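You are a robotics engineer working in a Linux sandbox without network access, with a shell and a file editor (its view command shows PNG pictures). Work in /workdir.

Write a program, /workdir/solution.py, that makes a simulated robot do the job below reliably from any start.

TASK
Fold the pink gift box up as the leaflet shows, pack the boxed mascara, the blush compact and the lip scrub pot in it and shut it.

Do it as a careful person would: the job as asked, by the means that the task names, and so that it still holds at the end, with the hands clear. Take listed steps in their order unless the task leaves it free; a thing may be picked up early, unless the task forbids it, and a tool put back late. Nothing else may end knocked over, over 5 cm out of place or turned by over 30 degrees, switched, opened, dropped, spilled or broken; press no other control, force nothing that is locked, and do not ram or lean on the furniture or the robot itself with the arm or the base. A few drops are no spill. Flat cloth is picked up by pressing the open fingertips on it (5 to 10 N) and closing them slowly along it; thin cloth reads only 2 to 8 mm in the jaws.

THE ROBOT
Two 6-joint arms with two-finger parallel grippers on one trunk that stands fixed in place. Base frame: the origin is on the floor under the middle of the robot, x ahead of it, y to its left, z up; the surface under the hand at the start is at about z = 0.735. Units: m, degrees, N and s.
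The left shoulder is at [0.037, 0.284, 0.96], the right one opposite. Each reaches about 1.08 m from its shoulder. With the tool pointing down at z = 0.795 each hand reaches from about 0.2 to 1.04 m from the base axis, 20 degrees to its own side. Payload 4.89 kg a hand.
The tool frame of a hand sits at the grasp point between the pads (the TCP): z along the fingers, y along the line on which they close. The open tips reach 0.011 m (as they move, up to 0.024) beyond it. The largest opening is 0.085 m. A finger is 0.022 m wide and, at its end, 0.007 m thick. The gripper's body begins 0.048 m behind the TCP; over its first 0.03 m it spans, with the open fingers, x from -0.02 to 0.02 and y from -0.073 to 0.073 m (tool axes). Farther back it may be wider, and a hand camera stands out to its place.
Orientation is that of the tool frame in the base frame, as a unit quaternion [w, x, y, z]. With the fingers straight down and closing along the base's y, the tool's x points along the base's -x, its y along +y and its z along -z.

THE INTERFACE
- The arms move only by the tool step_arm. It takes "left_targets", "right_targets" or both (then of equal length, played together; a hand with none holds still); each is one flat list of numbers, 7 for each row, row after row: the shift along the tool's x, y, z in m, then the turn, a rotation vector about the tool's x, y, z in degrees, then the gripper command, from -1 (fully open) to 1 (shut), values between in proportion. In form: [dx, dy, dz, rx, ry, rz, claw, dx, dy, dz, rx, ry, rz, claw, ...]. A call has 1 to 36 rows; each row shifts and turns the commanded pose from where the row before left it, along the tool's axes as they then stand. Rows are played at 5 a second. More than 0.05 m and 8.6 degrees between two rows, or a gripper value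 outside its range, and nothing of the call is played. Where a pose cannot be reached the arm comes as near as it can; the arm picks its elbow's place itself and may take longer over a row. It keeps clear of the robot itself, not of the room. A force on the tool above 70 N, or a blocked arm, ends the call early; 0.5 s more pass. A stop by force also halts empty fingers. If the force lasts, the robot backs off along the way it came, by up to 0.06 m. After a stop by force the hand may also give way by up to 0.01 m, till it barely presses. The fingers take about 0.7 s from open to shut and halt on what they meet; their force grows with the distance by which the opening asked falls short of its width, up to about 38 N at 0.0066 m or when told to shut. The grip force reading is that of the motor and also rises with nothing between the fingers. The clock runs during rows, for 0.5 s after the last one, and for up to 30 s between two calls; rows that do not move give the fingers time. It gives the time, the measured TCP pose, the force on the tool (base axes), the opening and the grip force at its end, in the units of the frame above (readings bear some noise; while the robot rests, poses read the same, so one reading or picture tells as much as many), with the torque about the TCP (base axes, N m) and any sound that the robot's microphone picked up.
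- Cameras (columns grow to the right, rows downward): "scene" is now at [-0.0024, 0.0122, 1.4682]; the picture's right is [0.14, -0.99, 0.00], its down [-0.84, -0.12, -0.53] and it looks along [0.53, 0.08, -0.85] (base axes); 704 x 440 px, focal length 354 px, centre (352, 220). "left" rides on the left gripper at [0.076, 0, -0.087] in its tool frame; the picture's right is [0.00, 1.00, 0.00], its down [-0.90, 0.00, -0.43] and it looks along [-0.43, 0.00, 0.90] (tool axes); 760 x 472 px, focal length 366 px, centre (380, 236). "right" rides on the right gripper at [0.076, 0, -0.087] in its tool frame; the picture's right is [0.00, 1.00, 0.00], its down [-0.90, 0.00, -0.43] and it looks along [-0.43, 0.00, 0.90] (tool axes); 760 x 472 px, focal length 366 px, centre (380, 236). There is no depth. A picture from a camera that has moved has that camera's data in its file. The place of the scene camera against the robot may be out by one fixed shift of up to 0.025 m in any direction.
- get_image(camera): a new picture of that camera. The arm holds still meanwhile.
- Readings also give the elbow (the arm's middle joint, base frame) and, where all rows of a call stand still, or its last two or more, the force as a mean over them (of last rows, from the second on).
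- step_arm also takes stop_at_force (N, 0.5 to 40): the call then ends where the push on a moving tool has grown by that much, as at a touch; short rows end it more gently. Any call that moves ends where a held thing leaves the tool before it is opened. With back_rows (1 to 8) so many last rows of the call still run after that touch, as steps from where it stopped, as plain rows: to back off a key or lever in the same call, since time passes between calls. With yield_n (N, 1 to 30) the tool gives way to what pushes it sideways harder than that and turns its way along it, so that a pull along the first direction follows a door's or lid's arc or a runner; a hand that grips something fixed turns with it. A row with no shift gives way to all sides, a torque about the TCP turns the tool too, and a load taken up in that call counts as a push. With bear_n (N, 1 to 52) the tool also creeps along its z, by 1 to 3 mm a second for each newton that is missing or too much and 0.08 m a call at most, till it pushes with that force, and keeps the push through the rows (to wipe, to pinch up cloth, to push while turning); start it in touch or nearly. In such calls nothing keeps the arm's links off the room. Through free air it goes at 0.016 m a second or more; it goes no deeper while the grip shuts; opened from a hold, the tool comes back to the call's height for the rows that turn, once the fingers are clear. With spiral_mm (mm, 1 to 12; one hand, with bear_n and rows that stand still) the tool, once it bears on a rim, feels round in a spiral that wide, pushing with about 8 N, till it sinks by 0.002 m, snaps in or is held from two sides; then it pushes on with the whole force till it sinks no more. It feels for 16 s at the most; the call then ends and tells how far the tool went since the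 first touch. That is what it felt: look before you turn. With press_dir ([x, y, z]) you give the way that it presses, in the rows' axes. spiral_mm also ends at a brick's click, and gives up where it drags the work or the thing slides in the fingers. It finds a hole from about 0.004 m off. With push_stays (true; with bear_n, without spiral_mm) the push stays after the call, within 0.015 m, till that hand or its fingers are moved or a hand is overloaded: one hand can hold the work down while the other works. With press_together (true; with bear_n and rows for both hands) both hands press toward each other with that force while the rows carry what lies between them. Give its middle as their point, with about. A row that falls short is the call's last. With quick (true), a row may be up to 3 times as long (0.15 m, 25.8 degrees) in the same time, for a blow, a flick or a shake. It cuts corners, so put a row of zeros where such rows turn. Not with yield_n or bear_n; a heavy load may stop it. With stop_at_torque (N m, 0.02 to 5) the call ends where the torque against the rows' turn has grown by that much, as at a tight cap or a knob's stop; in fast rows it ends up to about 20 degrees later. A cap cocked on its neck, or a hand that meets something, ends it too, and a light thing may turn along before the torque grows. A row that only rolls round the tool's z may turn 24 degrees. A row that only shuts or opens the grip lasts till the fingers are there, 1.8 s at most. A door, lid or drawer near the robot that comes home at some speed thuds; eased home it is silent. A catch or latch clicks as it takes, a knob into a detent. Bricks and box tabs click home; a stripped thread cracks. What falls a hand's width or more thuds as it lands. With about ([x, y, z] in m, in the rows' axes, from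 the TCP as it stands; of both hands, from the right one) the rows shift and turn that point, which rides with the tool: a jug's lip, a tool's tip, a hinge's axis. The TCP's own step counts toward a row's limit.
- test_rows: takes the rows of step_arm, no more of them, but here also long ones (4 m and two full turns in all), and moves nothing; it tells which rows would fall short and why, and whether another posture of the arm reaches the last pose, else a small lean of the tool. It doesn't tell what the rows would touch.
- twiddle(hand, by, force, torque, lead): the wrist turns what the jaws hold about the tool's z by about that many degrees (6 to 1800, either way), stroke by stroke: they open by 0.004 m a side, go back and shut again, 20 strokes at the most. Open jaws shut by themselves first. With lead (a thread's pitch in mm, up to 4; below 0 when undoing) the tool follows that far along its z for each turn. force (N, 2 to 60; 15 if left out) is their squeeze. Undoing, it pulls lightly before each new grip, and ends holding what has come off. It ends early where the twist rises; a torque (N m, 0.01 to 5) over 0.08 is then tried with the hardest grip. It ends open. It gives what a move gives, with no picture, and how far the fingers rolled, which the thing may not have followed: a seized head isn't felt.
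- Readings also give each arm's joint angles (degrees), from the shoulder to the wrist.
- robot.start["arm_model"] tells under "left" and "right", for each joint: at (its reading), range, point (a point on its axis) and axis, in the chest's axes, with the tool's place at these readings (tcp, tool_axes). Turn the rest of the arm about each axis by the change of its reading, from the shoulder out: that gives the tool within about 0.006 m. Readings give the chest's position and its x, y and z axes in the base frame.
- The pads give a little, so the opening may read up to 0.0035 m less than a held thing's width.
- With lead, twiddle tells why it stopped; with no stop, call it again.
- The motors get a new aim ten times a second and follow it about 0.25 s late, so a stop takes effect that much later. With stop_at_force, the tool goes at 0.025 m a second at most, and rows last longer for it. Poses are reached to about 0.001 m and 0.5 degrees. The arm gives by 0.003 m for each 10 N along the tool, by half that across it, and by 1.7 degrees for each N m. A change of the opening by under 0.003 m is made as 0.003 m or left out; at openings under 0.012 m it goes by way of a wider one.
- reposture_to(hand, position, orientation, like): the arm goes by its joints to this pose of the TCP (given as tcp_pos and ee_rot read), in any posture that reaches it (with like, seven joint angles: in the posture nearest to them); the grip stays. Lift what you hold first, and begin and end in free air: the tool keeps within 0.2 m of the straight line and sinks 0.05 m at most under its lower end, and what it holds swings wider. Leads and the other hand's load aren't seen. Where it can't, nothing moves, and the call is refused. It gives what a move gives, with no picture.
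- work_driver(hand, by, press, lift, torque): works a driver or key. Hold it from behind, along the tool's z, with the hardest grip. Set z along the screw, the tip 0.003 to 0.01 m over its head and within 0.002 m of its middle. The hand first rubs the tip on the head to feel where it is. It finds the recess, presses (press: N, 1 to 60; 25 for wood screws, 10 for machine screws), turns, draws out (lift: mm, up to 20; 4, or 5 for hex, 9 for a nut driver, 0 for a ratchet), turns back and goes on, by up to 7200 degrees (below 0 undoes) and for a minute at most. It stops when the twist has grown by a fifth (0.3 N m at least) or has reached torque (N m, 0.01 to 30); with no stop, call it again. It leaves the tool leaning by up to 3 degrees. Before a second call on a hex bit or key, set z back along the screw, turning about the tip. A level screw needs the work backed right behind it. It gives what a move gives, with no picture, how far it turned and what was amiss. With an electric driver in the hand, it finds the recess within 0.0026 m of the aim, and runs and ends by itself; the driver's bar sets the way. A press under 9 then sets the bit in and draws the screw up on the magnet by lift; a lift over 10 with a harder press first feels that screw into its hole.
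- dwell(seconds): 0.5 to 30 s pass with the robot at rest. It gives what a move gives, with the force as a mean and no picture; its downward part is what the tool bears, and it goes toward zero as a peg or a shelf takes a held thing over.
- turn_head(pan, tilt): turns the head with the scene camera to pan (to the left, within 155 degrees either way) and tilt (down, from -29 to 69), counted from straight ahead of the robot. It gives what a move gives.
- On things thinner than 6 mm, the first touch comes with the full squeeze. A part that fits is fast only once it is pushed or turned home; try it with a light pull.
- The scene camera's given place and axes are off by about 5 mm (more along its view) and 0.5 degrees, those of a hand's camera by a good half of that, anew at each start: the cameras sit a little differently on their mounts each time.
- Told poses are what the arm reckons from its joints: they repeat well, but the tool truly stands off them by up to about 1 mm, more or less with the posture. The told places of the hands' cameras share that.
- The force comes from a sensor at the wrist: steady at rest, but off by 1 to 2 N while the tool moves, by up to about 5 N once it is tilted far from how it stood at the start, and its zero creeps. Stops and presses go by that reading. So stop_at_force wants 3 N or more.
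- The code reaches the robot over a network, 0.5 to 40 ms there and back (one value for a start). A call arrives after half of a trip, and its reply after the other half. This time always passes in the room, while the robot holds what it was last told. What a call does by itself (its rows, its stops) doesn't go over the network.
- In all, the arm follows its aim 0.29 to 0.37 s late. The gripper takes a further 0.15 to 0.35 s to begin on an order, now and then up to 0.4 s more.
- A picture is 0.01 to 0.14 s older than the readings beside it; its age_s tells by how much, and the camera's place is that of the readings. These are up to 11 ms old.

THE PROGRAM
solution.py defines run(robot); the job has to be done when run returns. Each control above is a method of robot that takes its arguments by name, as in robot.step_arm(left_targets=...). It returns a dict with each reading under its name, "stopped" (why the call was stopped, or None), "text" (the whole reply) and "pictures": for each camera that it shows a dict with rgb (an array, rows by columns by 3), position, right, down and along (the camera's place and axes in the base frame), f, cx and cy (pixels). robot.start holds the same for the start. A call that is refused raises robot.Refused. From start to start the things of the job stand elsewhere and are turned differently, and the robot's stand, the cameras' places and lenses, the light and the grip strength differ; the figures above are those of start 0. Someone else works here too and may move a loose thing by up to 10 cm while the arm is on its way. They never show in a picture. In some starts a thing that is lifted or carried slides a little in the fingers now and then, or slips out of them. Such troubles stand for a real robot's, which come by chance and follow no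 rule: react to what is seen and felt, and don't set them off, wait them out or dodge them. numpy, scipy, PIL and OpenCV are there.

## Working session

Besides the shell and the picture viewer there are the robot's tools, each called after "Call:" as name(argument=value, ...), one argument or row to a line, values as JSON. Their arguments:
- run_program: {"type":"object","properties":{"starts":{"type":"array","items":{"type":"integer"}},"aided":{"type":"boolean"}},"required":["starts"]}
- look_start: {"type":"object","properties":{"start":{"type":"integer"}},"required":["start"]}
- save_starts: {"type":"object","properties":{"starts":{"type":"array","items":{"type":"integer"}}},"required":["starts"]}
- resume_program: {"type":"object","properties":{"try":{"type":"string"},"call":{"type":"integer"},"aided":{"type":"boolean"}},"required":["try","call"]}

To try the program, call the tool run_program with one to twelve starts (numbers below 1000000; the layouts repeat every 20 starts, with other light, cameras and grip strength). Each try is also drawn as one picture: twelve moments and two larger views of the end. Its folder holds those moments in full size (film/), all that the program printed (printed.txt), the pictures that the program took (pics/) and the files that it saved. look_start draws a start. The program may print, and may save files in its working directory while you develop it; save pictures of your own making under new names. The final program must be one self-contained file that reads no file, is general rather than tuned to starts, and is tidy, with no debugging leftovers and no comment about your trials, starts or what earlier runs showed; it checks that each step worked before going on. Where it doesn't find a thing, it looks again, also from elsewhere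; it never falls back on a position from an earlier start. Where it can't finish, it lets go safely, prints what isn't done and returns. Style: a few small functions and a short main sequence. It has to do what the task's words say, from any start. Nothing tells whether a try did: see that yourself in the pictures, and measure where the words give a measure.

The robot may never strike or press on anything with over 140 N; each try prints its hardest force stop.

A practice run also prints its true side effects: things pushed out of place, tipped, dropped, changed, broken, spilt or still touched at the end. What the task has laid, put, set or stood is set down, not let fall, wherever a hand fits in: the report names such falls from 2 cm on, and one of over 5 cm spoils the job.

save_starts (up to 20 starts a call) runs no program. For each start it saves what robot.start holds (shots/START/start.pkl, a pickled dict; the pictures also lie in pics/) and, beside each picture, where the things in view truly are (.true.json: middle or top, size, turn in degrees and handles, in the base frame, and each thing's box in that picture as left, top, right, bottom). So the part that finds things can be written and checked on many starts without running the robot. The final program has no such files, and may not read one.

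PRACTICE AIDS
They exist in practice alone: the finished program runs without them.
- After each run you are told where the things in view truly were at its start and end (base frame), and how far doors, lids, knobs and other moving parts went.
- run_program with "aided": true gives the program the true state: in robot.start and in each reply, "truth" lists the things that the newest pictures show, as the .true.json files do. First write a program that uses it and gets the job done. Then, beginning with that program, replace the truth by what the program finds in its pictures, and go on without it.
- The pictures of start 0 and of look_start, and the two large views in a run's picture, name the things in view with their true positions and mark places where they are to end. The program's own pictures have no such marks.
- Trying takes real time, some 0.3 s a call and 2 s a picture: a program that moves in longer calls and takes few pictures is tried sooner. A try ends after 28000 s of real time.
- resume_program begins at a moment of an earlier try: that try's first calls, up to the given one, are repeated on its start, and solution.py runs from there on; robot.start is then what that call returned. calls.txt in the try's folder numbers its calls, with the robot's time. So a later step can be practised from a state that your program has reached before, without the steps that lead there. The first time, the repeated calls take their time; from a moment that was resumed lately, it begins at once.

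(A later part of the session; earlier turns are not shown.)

```bash
cd /workdir; cat src/a_geometry.py src/b_seeing.py
```

```text
"""Fold the pink gift box, pack the three cosmetics in it and shut it.

Units are metres, degrees and newtons. In the box's frame x runs to its right side, y to its lid
and z up from the table.
"""
import re
from collections import namedtuple
from contextlib import suppress
from copy import deepcopy
from itertools import permutations

import cv2
import numpy as np
from scipy.ndimage import map_coordinates
from scipy.optimize import least_squares
from scipy.spatial.transform import Rotation

TABLE = 0.735
CARD = 0.003
X, Y, Z = np.eye(3)


class Trouble(Exception):
    """A step did not go as it should."""


class Slipped(Trouble):
    """What the fingers held has left them."""


class OutOfReach(Trouble):
    """An arm came only as near to a pose as it could."""


# ---------------------------------------------------------------- geometry

def vec(*values):
    return np.array(values, float)


def cos_sin(angle):
    return np.cos(np.radians(angle)), np.sin(np.radians(angle))


def swing(start, toward, angle):
    """The unit vector that lies by angle from start toward a second, perpendicular one."""
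    c, s = cos_sin(angle)
    return c * start + s * toward


def rotation(axis, angle):
    return Rotation.from_rotvec(np.radians(angle) * axis).as_matrix()


def wrap(angle, period=360):
    return (angle + period / 2) % period - period / 2


class Frame:
    """A place and heading on the table."""

    def __init__(self, x=0.0, y=0.0, yaw=0.0):
        self.put(x, y, yaw)

    def put(self, x, y, yaw):
        self.pose, self.origin, self.axes = vec(x, y, wrap(yaw)), vec(x, y, TABLE), rotation(Z, yaw)

    def world(self, points):
        return np.asarray(points, float) @ self.axes.T + self.origin

    def local(self, points):
        return (np.asarray(points, float) - self.origin) @ self.axes


ROOM = Frame()


# ---------------------------------------------------------------- the blank

Panel = namedtuple("Panel", "parent hinge out length outline")


def panel(parent, hinge, out, outline):
    """A panel of the flat blank: a point on its crease, the way to its free edge and its corners."""
    hinge, outline = vec(*hinge, 0), np.pad(outline, ((0, 0), (0, 1)))
    return Panel(parent, hinge, out, np.max((outline - hinge) @ out), outline)


def band(half_width, y0, y1, end_half_width=None):
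    end = end_half_width or half_width
    return [(-half_width, y0), (half_width, y0), (end, y1), (-end, y1)]


def flank(name, s):
    """The side, ears and lid wing at one end of the box."""
    def ear(end):
        y0, y1 = np.sign(end) * vec(0.0633, abs(end) - 0.02)
        return panel(f"{name} side", (s * 0.109, y0), np.sign(end) * Y,
                     vec((0.0865, y0), (0.1317, y0), (0.1317, y1), (0.1215, end), (0.0865, end)) * (s, 1))
    side = vec((0.084, -0.0633), (0.1335, -0.0633), (0.1335, 0.0633), (0.084, 0.0633))
    wing = vec((0.0793, 0.1205), (0.095, 0.128), (0.1095, 0.1435), (0.1208, 0.168), (0.1208, 0.2173), (0.0793, 0.2314))
    tab = vec((0.029, -0.171), (0.062, -0.171), (0.06, -0.1735), (0.031, -0.1735))
    return {f"{name} side": panel("base", (s * 0.084, 0), s * X, side * (s, 1)),
            f"{name} front ear": ear(-0.1243),
            f"{name} back ear": ear(0.1196),
            f"{name} wing": panel("lid", (s * 0.0793, 0.19), s * X, wing * (s, 1)),
            f"{name} tab": panel("inner wall", (0, -0.171), -Y, tab * (s, 1))}


PANELS = {
    "base": panel(None, (0, 0.0666), -Y, band(0.084, -0.0666, 0.0666)),
    "front wall": panel("base", (0, -0.0666), -Y, band(0.0855, -0.0666, -0.1156)),
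    "wall top": panel("front wall", (0, -0.1156), -Y, band(0.0808, -0.1156, -0.1225)),
    "inner wall": panel("wall top", (0, -0.1225), -Y, band(0.0808, -0.1225, -0.171, 0.0795)),
    "back wall": panel("base", (0, 0.0666), Y, band(0.0855, 0.0666, 0.1155)),
    "lid": panel("back wall", (0, 0.1155), Y, band(0.0793, 0.1155, 0.239)),
    "flap": panel("lid", (0, 0.239), Y, band(0.0747, 0.239, 0.2792, 0.0637)),
    **flank("left", -1),
    **flank("right", 1),
}


SIZES = [len(part.outline) for part in PANELS.values()]
FIRST = np.cumsum([0] + SIZES[:-1])
OWNER = np.repeat(np.arange(len(PANELS)), SIZES)
NEXT = np.concatenate([first + np.roll(np.arange(size), -1) for first, size in zip(FIRST, SIZES)])


def cut_edges(name):
    """Which edges of a panel are cut card and not a crease."""
    outline = PANELS[name].outline
    creases = [part for other, part in PANELS.items() if name in (other, part.parent)]
    on_crease = np.array([abs((outline - part.hinge) @ part.out) < 1e-4 for part in creases])
    return ~np.any(on_crease & np.roll(on_crease, -1, axis=1), axis=0)


CUT = np.concatenate([cut_edges(name) for name in PANELS])


def hangs_on(name, root):
    return name is not None and (name == root or hangs_on(PANELS[name].parent, root))


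class Box(Frame):
    """What is known of the box: its place, the angle of each crease and which of them can spring."""

    def __init__(self, x, y, yaw, angles=None):
        super().__init__(x, y, yaw)
        self.angles, self.loose = dict(angles or dict.fromkeys(PANELS, 0.0)), set()

    def expect(self, angles, loose=True):
        self.angles.update(angles)
        self.loose = self.loose | set(angles) if loose else self.loose - set(angles)

    def corners(self, eye, face=1):
        """The corners of all panels, each on the face that it turns to the eye (-1: away from it)."""
        placed, corners = {None: (self.axes, self.world(Z * CARD / 2))}, []
        for name, part in PANELS.items():
            axes, shift = placed[part.parent]
            folded = axes @ rotation(np.cross(part.out, Z), self.angles[name])
            shift = shift + (axes - folded) @ part.hinge
            placed[name] = folded, shift
            lift = Z * face * np.sign((eye - shift) @ folded[:, 2]) * CARD / 2
            corners.append((part.outline + lift) @ folded.T + shift)
        return np.concatenate(corners)

    def rim(self):
        """Points along all edges, in the box's frame."""
        corners = self.local(self.corners(self.world(Z)))
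        return np.concatenate(np.linspace(corners, corners[NEXT], 6))


# ---------------------------------------------------------------- seeing

class Camera:
    """What is learnt about a hand's camera: its mount's error and the colour it gives the table."""

    def __init__(self):
        self.mount, self.table_colour = np.zeros(6), None


class View:
    """One picture, with its colours counted from the table's."""

    def __init__(self, picture, camera):
        self.camera, self.focus, self.centre = camera, picture["f"], vec(picture["cx"], picture["cy"]) - 0.5
        self.told_eye = vec(*picture["position"])
        self.told_axes = np.column_stack([picture["right"], picture["down"], picture["along"]])
        rgb = cv2.GaussianBlur(picture["rgb"].astype(np.float32), (0, 0), 0.8) + 2
        if camera.table_colour is None:
            lit = rgb[rgb[..., 1] > 0.7 * np.median(rgb[..., 1])]
            camera.table_colour = np.median(lit / lit[:, 1:2], axis=0)
        red, green, blue = np.moveaxis(rgb / camera.table_colour, -1, 0)
        exposure = np.percentile(green, 75)
        self.light = (red + green + blue) / 3 / exposure
        self.pink = (red + blue - 2 * green) / exposure
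        self.red, self.blue = np.log(red / green), np.log(blue / green)
        rows, columns = np.indices(green.shape)
        self.past_fingers = rows < self.centre[1] + 0.08 * self.focus + 0.7 * abs(columns - self.centre[0])

    def place(self):
        mount = self.camera.mount
        return self.told_eye + self.told_axes @ mount[:3], self.told_axes @ rotation(mount[3:], 1)

    def pixels(self, points):
        eye, axes = self.place()
        seen = (points - eye) @ axes
        return self.centre + self.focus * seen[..., :2] / np.maximum(seen[..., 2:], 1e-6)

    def rays(self, pixels):
        return np.concatenate([(pixels - self.centre) / self.focus, np.ones_like(pixels[..., :1])], axis=-1)

    def sample(self, layer, pixels):
        return map_coordinates(layer, [pixels[..., 1], pixels[..., 0]], order=1, cval=np.nan)

    def lines(self, box):
        """The panels' edges as lines in the picture, positive on the panel's side."""
        eye, axes = self.place()
        corners = (box.corners(eye) - eye) @ axes
        lines = np.cross(corners, corners[NEXT])
        inward = np.sum(lines * np.add.reduceat(corners, FIRST)[OWNER], axis=1)
        return lines * (np.sign(inward) / np.hypot(lines[:, 0], lines[:, 1]))[:, None]

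    def depths(self, box, pixels):
        """How far away the nearest panel lies at each pixel; inf where there is none."""
        eye, axes = self.place()
        corners, rays = (box.corners(eye) - eye) @ axes, self.rays(pixels)
        normals = np.cross(corners[FIRST + 1] - corners[FIRST], corners[FIRST + 2] - corners[FIRST])
        within = np.minimum.reduceat(rays @ self.lines(box).T, FIRST, axis=-1) > 0
        return np.where(within, np.sum(normals * corners[FIRST], axis=1) / (rays @ normals.T), np.inf).min(axis=-1)


def outline_points(view, box):
    """Where the pink should end, against the room or a white cut edge: edge, pixel and outward direction."""
    eye, axes = view.place()
    front, back = box.corners(eye), box.corners(eye, -1)
    counts = np.ceil(np.linalg.norm(front[NEXT] - front, axis=1) / 0.003).astype(int)
    edge = np.repeat(np.arange(len(front)), counts)
    share = np.concatenate([(np.arange(n) + 0.5) / n for n in counts])[:, None]
    point, behind = (ends[edge] * (1 - share) + ends[NEXT[edge]] * share for ends in (front, back))
    pixel, out, depth = view.pixels(point), -view.lines(box)[edge, :2], (point - eye) @ axes[:, 2]
    inner, *outer = view.depths(box, np.array([pixel + gap * out for gap in (-3, 1, 4, 8)]))
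    white = CUT[edge] & (np.sum((view.pixels(behind) - pixel) * out, axis=1) > 2.5) & (outer[0] > depth + 0.002)
    keep = np.isfinite(view.sample(view.pink, pixel)) & (abs(inner - depth) < 0.02)
    keep &= white | np.all(np.isinf(outer), axis=0)
    return edge[keep], pixel[keep], out[keep]


def pink_edges(view, pixel, out, reach):
    """How far along out, within reach pixels, the pink ends at each point; nan where it does not."""
    steps = np.arange(-reach - 2, reach + 3)
    profile = view.sample(view.pink, pixel[:, None] + steps[:, None] * out[:, None])
    drop = np.nan_to_num(profile[:, :-2] - profile[:, 2:])
    best = np.argmax(drop[:, 1:-1] * np.exp(-(steps[2:-2] / reach) ** 2 / 2), axis=1) + 1
    before, peak, after = (drop[np.arange(len(best)), best + k] for k in (-1, 0, 1))
    offset = steps[best + 1] + (after - before) / np.maximum(2 * (2 * peak - before - after), 1e-6)
    least = 0.06 * np.clip(view.sample(view.light, pixel + offset[:, None] * out), 0.45, 1)
    return np.where((peak > least) & (peak >= before) & (peak >= after), offset, np.nan)


def fit_box(box, views, camera=None):
    """Fit the box's place, the loose creases and, if given, a camera's mount to the pink outline."""
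    loose = sorted(box.loose)
    start = np.r_[box.pose, [box.angles[name] for name in loose], camera.mount if camera else []]
    spread = np.r_[0.01, 0.01, 3, [6] * len(loose), [0.004] * 3 + [0.5] * 3 if camera else []]

    def adopt(change):
        values = start + change * spread
        box.put(*values[:3])
        box.angles.update(zip(loose, values[3:]))
        if camera:
            camera.mount = values[-6:]

    def misses(change, matches):
        adopt(change)
        off = np.concatenate([view.focus * np.sum(view.lines(box)[edge] * rays, axis=1)
                              for view, edge, rays in matches])
        return np.r_[np.sign(off) * np.sqrt(np.log1p((6 * off / reach) ** 2)), 2 * change]

    change = np.zeros(len(start))
    for reach in (24, 12, 6, 4):
        matches = []
        for view in views:
            edge, pixel, out = outline_points(view, box)
            offset = pink_edges(view, pixel, out, reach)
            found = np.isfinite(offset)
            matches.append((view, edge[found], view.rays((pixel + offset[:, None] * out)[found])))
        change = least_squares(misses, change, args=(matches,), xtol=1e-3, max_nfev=12).x
        adopt(change)


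def confirmed(view, box, reach=3):
    """For the expected outline points that no finger hides: their panel, and whether the picture agrees."""
    edge, pixel, out = outline_points(view, box)
    inner = pixel - 5 * out
    shown = (view.sample(view.light, inner) > 0.3) | (view.sample(view.pink, inner) > 0.1)
    shown &= view.sample(view.past_fingers, pixel) > 0
    return OWNER[edge[shown]], abs(pink_edges(view, pixel[shown], out[shown], 2 * reach)) < reach


def agreement(view, box):
    agrees = confirmed(view, box)[1]
    return agrees.sum() / max(len(agrees), 40)


def scan_angle(box, view, name):
    """Set a crease to the angle at which the picture confirms most of the outline that hangs on it."""
    expected, family = box.angles[name], np.array([hangs_on(other, name) for other in PANELS])

    def support(angle):
        box.angles[name] = angle
        owner, agrees = confirmed(view, box, 5)
        return np.sum((agrees - 0.3)[family[owner]]) - 0.08 * abs(angle - expected)
    box.angles[name] = max(np.arange(-40, 121, 2.5), key=support)


CELL = 0.002
PLAN = np.stack(np.meshgrid(np.arange(0.1, 0.8, CELL), np.arange(-0.6, 0.7, CELL), [TABLE], indexing="ij"), -1)[:, :, 0]


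def from_above(views, evidence, height=0.0):
    """A plan of the table at a height, with the views' mean evidence; nan where none of them sees it."""
    layers = np.array([view.sample(np.where(view.past_fingers, evidence(view), np.nan), view.pixels(PLAN + Z * height))
                       for view in views])
    seen = np.isfinite(layers).sum(axis=0)
    return np.nansum(layers, axis=0) / np.where(seen, seen, np.nan)


def best_match(plan, kernels, radius, yaws, allowed=True):
    """The frame in which the weakest of the kernels answers best, and that answer."""
    steps = np.arange(-int(radius / CELL), int(radius / CELL) + 1) * CELL
    offsets = np.stack(np.meshgrid(steps, steps, [0], indexing="ij"), -1)[:, :, 0]
    plan, found = np.nan_to_num(plan).astype(np.float32), []
    for yaw in yaws:
        answer = np.min([cv2.filter2D(plan, -1, kernel.astype(np.float32), borderType=cv2.BORDER_CONSTANT)
                         for kernel in kernels(offsets @ rotation(Z, yaw))], axis=0)
        answer = np.where(allowed, cv2.GaussianBlur(answer, (0, 0), 1.5), -np.inf)
        peak = np.unravel_index(np.argmax(answer), answer.shape)
        found.append((answer[peak], *PLAN[peak][:2], yaw))
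    score, *place = max(found)
    return Frame(*place), score


def outside(points, half, corner=0.0):
    """How far points lie outside a rectangle of half-sizes half with rounded corners."""
    beyond = abs(points[..., :2]) - half + corner
    return np.linalg.norm(np.maximum(beyond, 0), axis=-1) + np.minimum(beyond.max(axis=-1), 0) - corner


def patch(half, corner, rim, sides=(X, -X, Y, -Y)):
    """Kernels that compare a shape's inside with the rim round each of its sides."""
    def kernels(points):
        distance, beyond = outside(points, half, corner), abs(points[..., :2]) - half
        inside, ring = distance < 0, (distance > 0.002) & (distance < rim)
        parts = [ring & (points @ side > 0) & (beyond @ abs(side[:2]) >= beyond.max(axis=-1)) for side in sides]
        return [inside / inside.sum() - part / part.sum() for part in parts]
    return kernels, np.hypot(*half) + rim


def pinkness(view):
    return np.where(view.pink > 0.2 * np.maximum(view.light, 0.3), 1.0, np.where(view.light > 0.35, -1.0, 0.0))


def paleness(view):
    return np.where((view.blue - view.red < 0.35) & (view.light > 0.4), np.clip(view.blue - view.red, -0.1, 0.2), 0)


def search_box(box, view, yaws):
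    """Put the box where its shape covers the most pink and the least table; tell the share that it covers."""
    steps = np.arange(-0.3, 0.3, CELL)
    grid = np.stack(np.meshgrid(steps, steps, [0], indexing="ij"), -1)[:, :, 0]
    shape = np.isfinite(view.depths(box, view.pixels(box.world(grid)))).astype(float)

    def kernels(points):
        cells = np.moveaxis((points[..., :2] - steps[0]) / CELL, -1, 0)
        return [map_coordinates(shape / shape.sum(), cells, order=0)]
    place, score = best_match(from_above([view], pinkness), kernels, 0.3, yaws)
    box.put(*place.pose)
    return score


class Surroundings:
    """What the box and the fingers have to keep clear of: the tray, the leaflet and the table's near edge."""

    def __init__(self, views):
        foot, leaflet = best_match(from_above(views, paleness), *patch(vec(0.02, LEAFLET[1]), 0, 0.03, [-X]), range(-40, 41, 2))
        self.leaflet = Frame(*foot.world(X * (LEAFLET[0] - 0.02))[:2], foot.pose[2])
        self.tray, tray = best_match(from_above(views, paleness, 0.014), *patch(TRAY, 0.015, 0.02), range(0, 180, 3),
                                     outside(self.leaflet.local(PLAN), LEAFLET) > 0.075)
        if min(tray, leaflet) < 0.03:
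            raise Trouble("the tray or the leaflet was not found")
        dark = from_above(views, lambda view: view.light < 0.45)[:, abs(PLAN[0, :, 1] - 0.15) < 0.25]
        floor = np.sum(dark > 0.5, axis=1) > np.sum(dark <= 0.5, axis=1)
        self.edge = PLAN[floor & (PLAN[:, 0, 0] < 0.4), 0, 0].max(initial=0.1)

    def clearance(self, points):
        return np.minimum(outside(self.tray.local(points), TRAY), outside(self.leaflet.local(points), LEAFLET))


TRAY, LEAFLET = vec(0.125, 0.08), vec(0.097, 0.21)


def navy(view):
    return np.clip((view.blue - view.red - 0.1 - 0.08 * view.light) / 0.1, 0, 1)


def orange(view):
    return np.clip(np.minimum(view.red - 0.1, -2 * view.blue) / 0.12, 0, 1)


def white(view):
    cool = view.blue - view.red
    return np.clip(np.minimum(cool, 0.25) * np.minimum(view.light, 1.4) * (view.light > 0.6) * (cool < 0.32) - 0.1, 0, 1) * 8


Item = namedtuple("Item", "name half corner height colour goal heading")

ITEMS = (Item("boxed mascara", vec(0.052, 0.01), 0, 0.020, navy, (0, 0.038), 180),
         Item("blush compact", vec(0.027, 0.027), 0.027, 0.019, orange, (-0.025, -0.013), 270),
         Item("lip scrub pot", vec(0.0205, 0.0205), 0.0205, 0.021, white, (0.038, -0.01), 180))


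def find_item(item, view, allowed):
    """Where the view shows the item, or None."""
    plan = from_above([view], item.colour, 0.004 + 0.8 * item.height)
    allowed = allowed & (cv2.erode(np.isfinite(plan).astype(np.uint8), np.ones((23, 23))) > 0)
    yaws = [0] if item.corner else range(0, 180, 3)
    place, score = best_match(plan, *patch(item.half, item.corner, 0.012), yaws, allowed)
    return place if score > 0.3 else None
```

```bash
cd /workdir; cat src/c_hand.py src/d_job.py
```

```text
# ---------------------------------------------------------------- the hands

Stop = namedtuple("Stop", "tip axes opening", defaults=(None, 0.0))


def attitude(camera, *leans):
    """Fingers down with the camera toward a heading, then the wrist leant by (heading, angle) pairs."""
    axes = rotation(Z, camera) @ np.diag([1.0, -1, -1])
    for heading, angle in leans:
        axes = rotation(swing(Y, -X, heading), angle) @ axes
    return axes


UPRIGHT, FROM_FRONT, FROM_BACK = attitude(180), attitude(-90, (-90, 22)), attitude(90, (90, 22))


def tip_depth(opening):
    """How far the fingertips reach beyond the TCP."""
    return np.sqrt(0.0575 ** 2 - (opening / 2 - 0.0057) ** 2) - 0.0337


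def girth(axes, direction):
    """How far the shut fingertips stand out from their middle in a direction."""
    return abs(direction @ axes[:, :2]) @ vec(0.011, 0.0065)


def claw(opening):
    return float(np.clip(1 - 2 * opening / 0.085, -1, 1))


class Hand:
    """One arm, steered by the middle of its fingertips."""

    def __init__(self, robot, name):
        self.robot, self.name, self.camera, self.reading = robot, name, Camera(), robot.start
        self.opening, self.pressing, self.heard = min(self.read("gripper_width"), 0.085), False, ""
        self.sync()

    def read(self, what):
        return np.array(self.reading[f"{self.name}_{what}"])

    def measured(self):
        axes = Rotation.from_quat(np.roll(self.read("ee_rot"), -1)).as_matrix()
        return self.read("tcp_pos") + axes[:, 2] * tip_depth(self.opening), axes

    def sync(self):
        self.tip, self.axes = self.measured()

    def where(self, frame):
        return frame.local(self.measured()[0])

    def force(self, frame):
        return self.read("contact_force") @ frame.axes

    def rows(self, frame, stops, step, turn):
        """The rows that lead through the stops, and the tip, axes and opening that they end in."""
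        rows, tip, axes, opening = [], self.tip, self.axes, self.opening
        for stop in stops:
            shift, widen = frame.world(stop.tip) - tip, stop.opening - opening
            spin = np.zeros(3) if stop.axes is None else Rotation.from_matrix(axes.T @ frame.axes @ stop.axes).as_rotvec(True)
            count = int(np.ceil(max(1, np.linalg.norm(shift) / step, np.linalg.norm(spin) / turn, abs(widen) / 0.025)))
            for _ in range(count):
                tcp, old_axes = tip - axes[:, 2] * tip_depth(opening), axes
                tip, axes, opening = tip + shift / count, axes @ rotation(spin / count, 1), opening + widen / count
                rows.append([*(tip - axes[:, 2] * tip_depth(opening) - tcp) @ old_axes, *spin / count, claw(opening)])
        return rows, (tip, axes, opening)

    def play(self, rows, **options):
        """Play rows; tell whether they ended at a touch that was asked for."""
        for first in range(0, len(rows), 36):
            targets = {f"{self.name}_targets": np.ravel(rows[first:first + 36]).tolist()}
            if self.take(self.robot.step_arm(**targets, **options)):
                return True
        return False

    def take(self, reply):
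        self.reading, why = reply, reply["stopped"]
        self.heard += " ".join(re.findall("heard: (.*)", reply["text"]))
        if why or "out of reach" in reply["text"]:
            self.sync()
        if "out of reach" in reply["text"]:
            raise OutOfReach("a pose is out of reach")
        if why and "as much as was asked" not in why:
            raise (Slipped if "left the tool" in why else Trouble)(why)
        return bool(why)

    def move(self, frame, *stops, step=0.035, turn=8, **options):
        rows, (self.tip, self.axes, self.opening) = self.rows(frame, stops, step, turn)
        return self.play(rows, **options)

    def shift(self, frame, by, **options):
        return self.move(frame, Stop(frame.local(self.tip) + by, None, self.opening), **options)

    def wait(self, seconds):
        self.take(self.robot.dwell(seconds=seconds))

    def press(self, frame, direction, force, shifts=np.zeros((6, 3))):
        """Push in a direction with a force that stays, while shifting by the given steps."""
        into_tool = frame.axes.T @ self.axes
        rows = [[*shift @ into_tool, 0, 0, 0, claw(self.opening)] for shift in shifts]
        self.pressing = True
        self.play(rows, bear_n=force, press_dir=(direction @ into_tool).tolist(), push_stays=True)
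        self.tip = self.measured()[0]

    def back_off(self, frame, by, step=0.008):
        """Leave what is being pressed and take the bearings anew in free air."""
        self.pressing = False
        self.shift(frame, by, step=step)
        self.sync()

    def rise(self, height=0.11):
        with suppress(OutOfReach):
            if self.pressing:
                self.back_off(ROOM, 0.022 * Z)
            if self.tip[2] < TABLE + height - 0.002:
                self.shift(ROOM, (TABLE + height - self.tip[2]) * Z)

    def view(self):
        self.wait(0.5)
        self.sync()
        return View(self.robot.get_image(camera=self.name)["pictures"][self.name], self.camera)


def side_by_side(rows):
    """Both hands' rows as the arguments of one call; the hand with fewer rows waits at its end."""
    count = max(map(len, rows.values()))
    return {f"{hand.name}_targets": np.ravel(own + [[0] * 6 + own[-1][6:]] * (count - len(own))).tolist()
            for hand, own in rows.items()}


def in_reach(frame, paths):
    """Whether the hands can follow their paths together; the first stop of each only leads there."""
    rows = {hand: hand.rows(frame, path, 10, 360)[0] for hand, path in paths.items()}
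    text = next(iter(paths)).robot.test_rows(**side_by_side(rows))["text"]
    return set(re.findall(r"\d+", " ".join(re.findall(r"fall short: row ([\d, ]+)", text)))) <= {"1"}


# ---------------------------------------------------------------- finding, placing and holding the box

SLIDE_LEFT, SLIDE_RIGHT = Stop(vec(0, 0.2, CARD), attitude(90, (90, 22), (0, 10))), Stop(vec(0, -0.005, CARD), FROM_FRONT)


def above(stop, height=0.11):
    return stop._replace(tip=vec(*stop.tip[:2], height))


def overview(hand, y, heading):
    """A picture from high up, taken in front of the shelf that hangs over the table."""
    low = Stop(vec(0.41, y, 0.25), attitude(heading))
    hand.move(ROOM, low, above(low, 0.42))
    view = hand.view()
    hand.move(ROOM, low)
    return view


class Job:
    """The two hands, the box and what stands round it."""

    def __init__(self, robot):
        self.robot, self.left, self.right = robot, Hand(robot, "left"), Hand(robot, "right")
        self.box, self.around, self.places = Box(0.45, 0.2, 0), None, {}

    def other(self, hand):
        return self.right if hand is self.left else self.left

    def park(self, hand):
        hand.rise(0.16)
        aside = 0.32 if hand is self.left else -0.32
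        hand.move(ROOM, Stop(vec(0.43, self.box.pose[1] + aside, 0.24), UPRIGHT))

    def recognise(self, view, unsure):
        """Update the box from a picture, if the two agree well enough."""
        box = deepcopy(self.box)
        for name in unsure:
            scan_angle(box, view, name)
        fit_box(box, [view])
        if agreement(view, box) < 0.58:
            return False
        self.box.put(*box.pose)
        self.box.angles.update(box.angles)
        return True

    def look(self, hand, stop, *unsure):
        """Update the box from the stop or from higher up; where it is not as expected, search the table for it."""
        box, other = self.box, self.other(hand)
        for searches_left in (2, 1, 0):
            rocked = other.pressing and other.where(box)[1] > 0.12 and "back wall" in box.loose
            box.expect({"base": 6.0 * rocked}, rocked)
            for place in (stop, above(stop, 0.25)):
                hand.move(box, place)
                if self.recognise(hand.view(), unsure):
                    return
            if searches_left:
                self.park(other)
                search_box(box, overview(hand, box.pose[1], 180), box.pose[2] + np.arange(-45, 46, 5))
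        raise Trouble("the box is not to be seen as it should be")

    def shortfall(self, place, rim, tips):
        """By how much the card or the fingertips would come too near to other things or the table's edge."""
        rim, tips = Frame(*place).world(rim), Frame(*place).world(tips)
        return max(0, 0.02 - self.around.clearance(rim).min(), self.around.edge - 0.1 - rim[:, 0].min(),
                   0.04 - self.around.clearance(tips).min(), self.around.edge + 0.025 - tips[:, 0].min())

    def clear_places(self, yaw, tips):
        """Places with room for the fingertips and for the box to turn to the yaw; the clearest and nearest first."""
        pose, rim = self.box.pose, self.box.rim()
        yaws = np.linspace(pose[2], pose[2] + wrap(yaw - pose[2]), 1 + int(np.ceil(abs(wrap(yaw - pose[2])) / 10)))

        def cost(place):
            lack = max(self.shortfall((*place, turned), rim, tips) for turned in yaws) - 0.006 * (place == tuple(pose[:2]))
            return np.hypot(*place - pose[:2]) + 15 * max(lack, 0) if lack < 0.02 else np.inf
        places = [tuple(pose[:2])] + [(x, y) for x in np.arange(0.33, 0.6, 0.01) for y in np.arange(-0.06, 0.34, 0.02)]
        return [place for price, place in sorted((cost(place), place) for place in places) if price < np.inf]

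    def room_for(self, paths):
        """The best place for the box at which the hands can follow their paths, or None if it lies there."""
        tips, too_near = [stop.tip for path in paths.values() for stop in path if stop.tip[2] < 0.06], {}
        yaw = self.box.pose[2]
        for x, y in self.clear_places(yaw, tips):
            here = (x, y) == tuple(self.box.pose[:2])
            spare = 0.004 if here else 0.009
            if x > too_near.get(y, 0) and in_reach(Frame(x - spare, y + spare, yaw), paths):
                return None if here else Frame(x, y, yaw)
            too_near[y] = max(x, too_near.get(y, 0))
        raise Trouble("there is no room to work on the box")

    def hold(self, hand, grip, force):
        hand.rise()
        hand.move(self.box, above(grip), above(grip, grip.tip[2] + 0.009))
        hand.press(self.box, -Z, force)
        if hand.where(self.box)[2] < grip.tip[2] - 0.008:
            raise Trouble("the box is not under the fingertip")

    def lift_hands(self):
        for hand in sorted((self.left, self.right), key=lambda hand: -hand.tip[2]):
            hand.rise()

    def bring(self, stops):
        """Lift the hands and bring them to their stops, first the one that makes way for the other."""
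        def advance(hand):
            return (self.box.world(stops[hand].tip) - hand.tip)[1] * (1 if hand is self.right else -1)
        self.lift_hands()
        for hand in sorted(stops, key=advance):
            hand.move(self.box, stops[hand])

    def slide(self, goal, grips):
        """Press on the card with both hands and slide it to the goal; they go further, as the card lags."""
        box, way = self.box, vec(*(goal.pose - self.box.pose)[:2], wrap(goal.pose[2] - self.box.pose[2]))
        self.bring({hand: above(grip) for hand, grip in grips.items()})
        for hand, grip in grips.items():
            self.hold(hand, grip, 10)
        length = np.hypot(*way[:2])
        lead = way * (*[1.1 + 0.003 / max(length, 0.003)] * 2, 1.1)
        count = min(int(max(length / 0.005, abs(way[2]) / 1.5)) + 2, 30)
        frames = [Frame(*box.pose + share * lead) for share in np.clip(np.arange(-2, count + 3) / count, 0, 1)]
        rows = {}
        for hand in grips:
            tip, axes = box.local(hand.tip), box.axes.T @ hand.axes
            stops = [Stop(ROOM.local(frame.world(tip)), frame.axes @ axes) for frame in frames]
            rows[hand], (hand.tip, hand.axes, _) = hand.rows(ROOM, stops, 1, 90)
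        reply = self.robot.step_arm(bear_n=10, **side_by_side(rows))
        box.put(*goal.pose)
        for hand in grips:
            hand.take(reply)
        self.lift_hands()

    def secure(self, holder, grip, path, force=35):
        """Have the box held at the grip, at a place where the other hand can follow the path, and seen by it."""
        worker = self.other(holder)
        for _ in range(7):
            held = holder.pressing and np.linalg.norm(holder.where(self.box) - grip.tip) < 0.012
            if not held:
                self.bring({holder: above(grip), worker: path[0]})
            self.look(worker, path[0])
            goal = self.room_for({holder: [above(grip), grip], worker: path})
            if goal:
                self.slide(goal, {self.left: SLIDE_LEFT, self.right: SLIDE_RIGHT})
            elif held and np.linalg.norm(holder.where(self.box) - grip.tip) < 0.012:
                return
            else:
                self.hold(holder, grip, force)
        raise Trouble("the box could not be held in place")


def survey(job):
    """Find the blank, learn each camera's mount from it and map what stands round it."""
    for hand in (job.left, job.right):
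        hand.move(ROOM, Stop(vec(0.41, hand.tip[1], hand.tip[2] - TABLE)))
    views = [overview(job.right, -0.19, 90), overview(job.right, -0.22, 180)]
    for y in (0.28, 0.1, 0.45):
        views.append(overview(job.left, y, 180))
        job.box.put(0.45, y, 0)
        if search_box(job.box, views[-1], range(0, 360, 5)) > 0.6:
            break
    else:
        raise Trouble("the flat box was not found")
    fit_box(job.box, views[-1:])
    for hand in (job.left, job.right):
        job.park(job.other(hand))
        views += calibrate(job, hand)
    job.around = Surroundings(views)
    job.places = {item.name: job.around.tray for item in ITEMS}


def calibrate(job, hand):
    """Look at the flat blank from several sides and fit the camera's mount to all of these views."""
    for _ in range(3):
        centre, views = Frame(min(job.box.pose[0], 0.46), job.box.pose[1]), []
        for x, y, z, heading in ((0, -0.1, 0.22, 180), (0, -0.03, 0.19, 270), (0, 0.05, 0.13, 180), (0, 0.03, 0.19, 90), (0, 0, 0.26, 180)):
            hand.move(centre, Stop(vec(x, y, z), attitude(heading)))
            views.append(hand.view())
        fit_box(job.box, views, hand.camera)
        if min(agreement(view, job.box) for view in views) > 0.75:
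            return views
        hand.camera.mount = np.zeros(6)
        search_box(job.box, views[-1], job.box.pose[2] + np.arange(-45, 46, 5))
    raise Trouble("the pictures of the flat box do not agree")


def turning_grips(job, goal):
    """Two small panels far apart, as the blank only turns with fingertips that press near its corners."""
    box, turn = job.box, wrap(goal.pose[2] - job.box.pose[2])
    spots = [part.outline.mean(axis=0) + Z * CARD for name, part in PANELS.items() if name.endswith(("ear", "wing"))]
    ends, unturn = (box, Frame(*goal.pose + (0, 0, 0.1 * turn))), rotation(Z, -box.pose[2] - turn / 2)
    for left, right in sorted(permutations(spots, 2), key=lambda pair: -np.linalg.norm(pair[0] - pair[1])):
        grips = {job.left: Stop(left, unturn @ FROM_BACK), job.right: Stop(right, unturn @ FROM_FRONT)}
        apart = all((end.axes @ (left - right))[1] > 0.1 for end in ends)
        if apart and all(end.world([left, right])[:, 0].min() > job.around.edge + 0.02 for end in ends):
            if all(in_reach(end, {hand: [above(grip), grip, above(grip)] for hand, grip in grips.items()}) for end in ends):
                return grips
    raise Trouble("the blank's corners are out of reach")


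def turn_blank(job):
    """Turn the blank in steps until its lid lies to the left."""
    for _ in range(20):
        yaw = wrap(job.box.pose[2] - 80) + 80
        if abs(yaw) < 3:
            return
        turned = yaw - np.clip(yaw, -26, 26)
        places = job.clear_places(turned, [0 * X])
        if not places:
            raise Trouble("there is no room to turn the blank")
        goal = Frame(*places[0], turned if places[0] == tuple(job.box.pose[:2]) else yaw)
        job.slide(goal, turning_grips(job, goal))
        job.park(job.left)
        job.look(job.right, Stop(vec(0, 0.03, 0.24), job.box.axes.T @ UPRIGHT))
    raise Trouble("the blank could not be turned")
```

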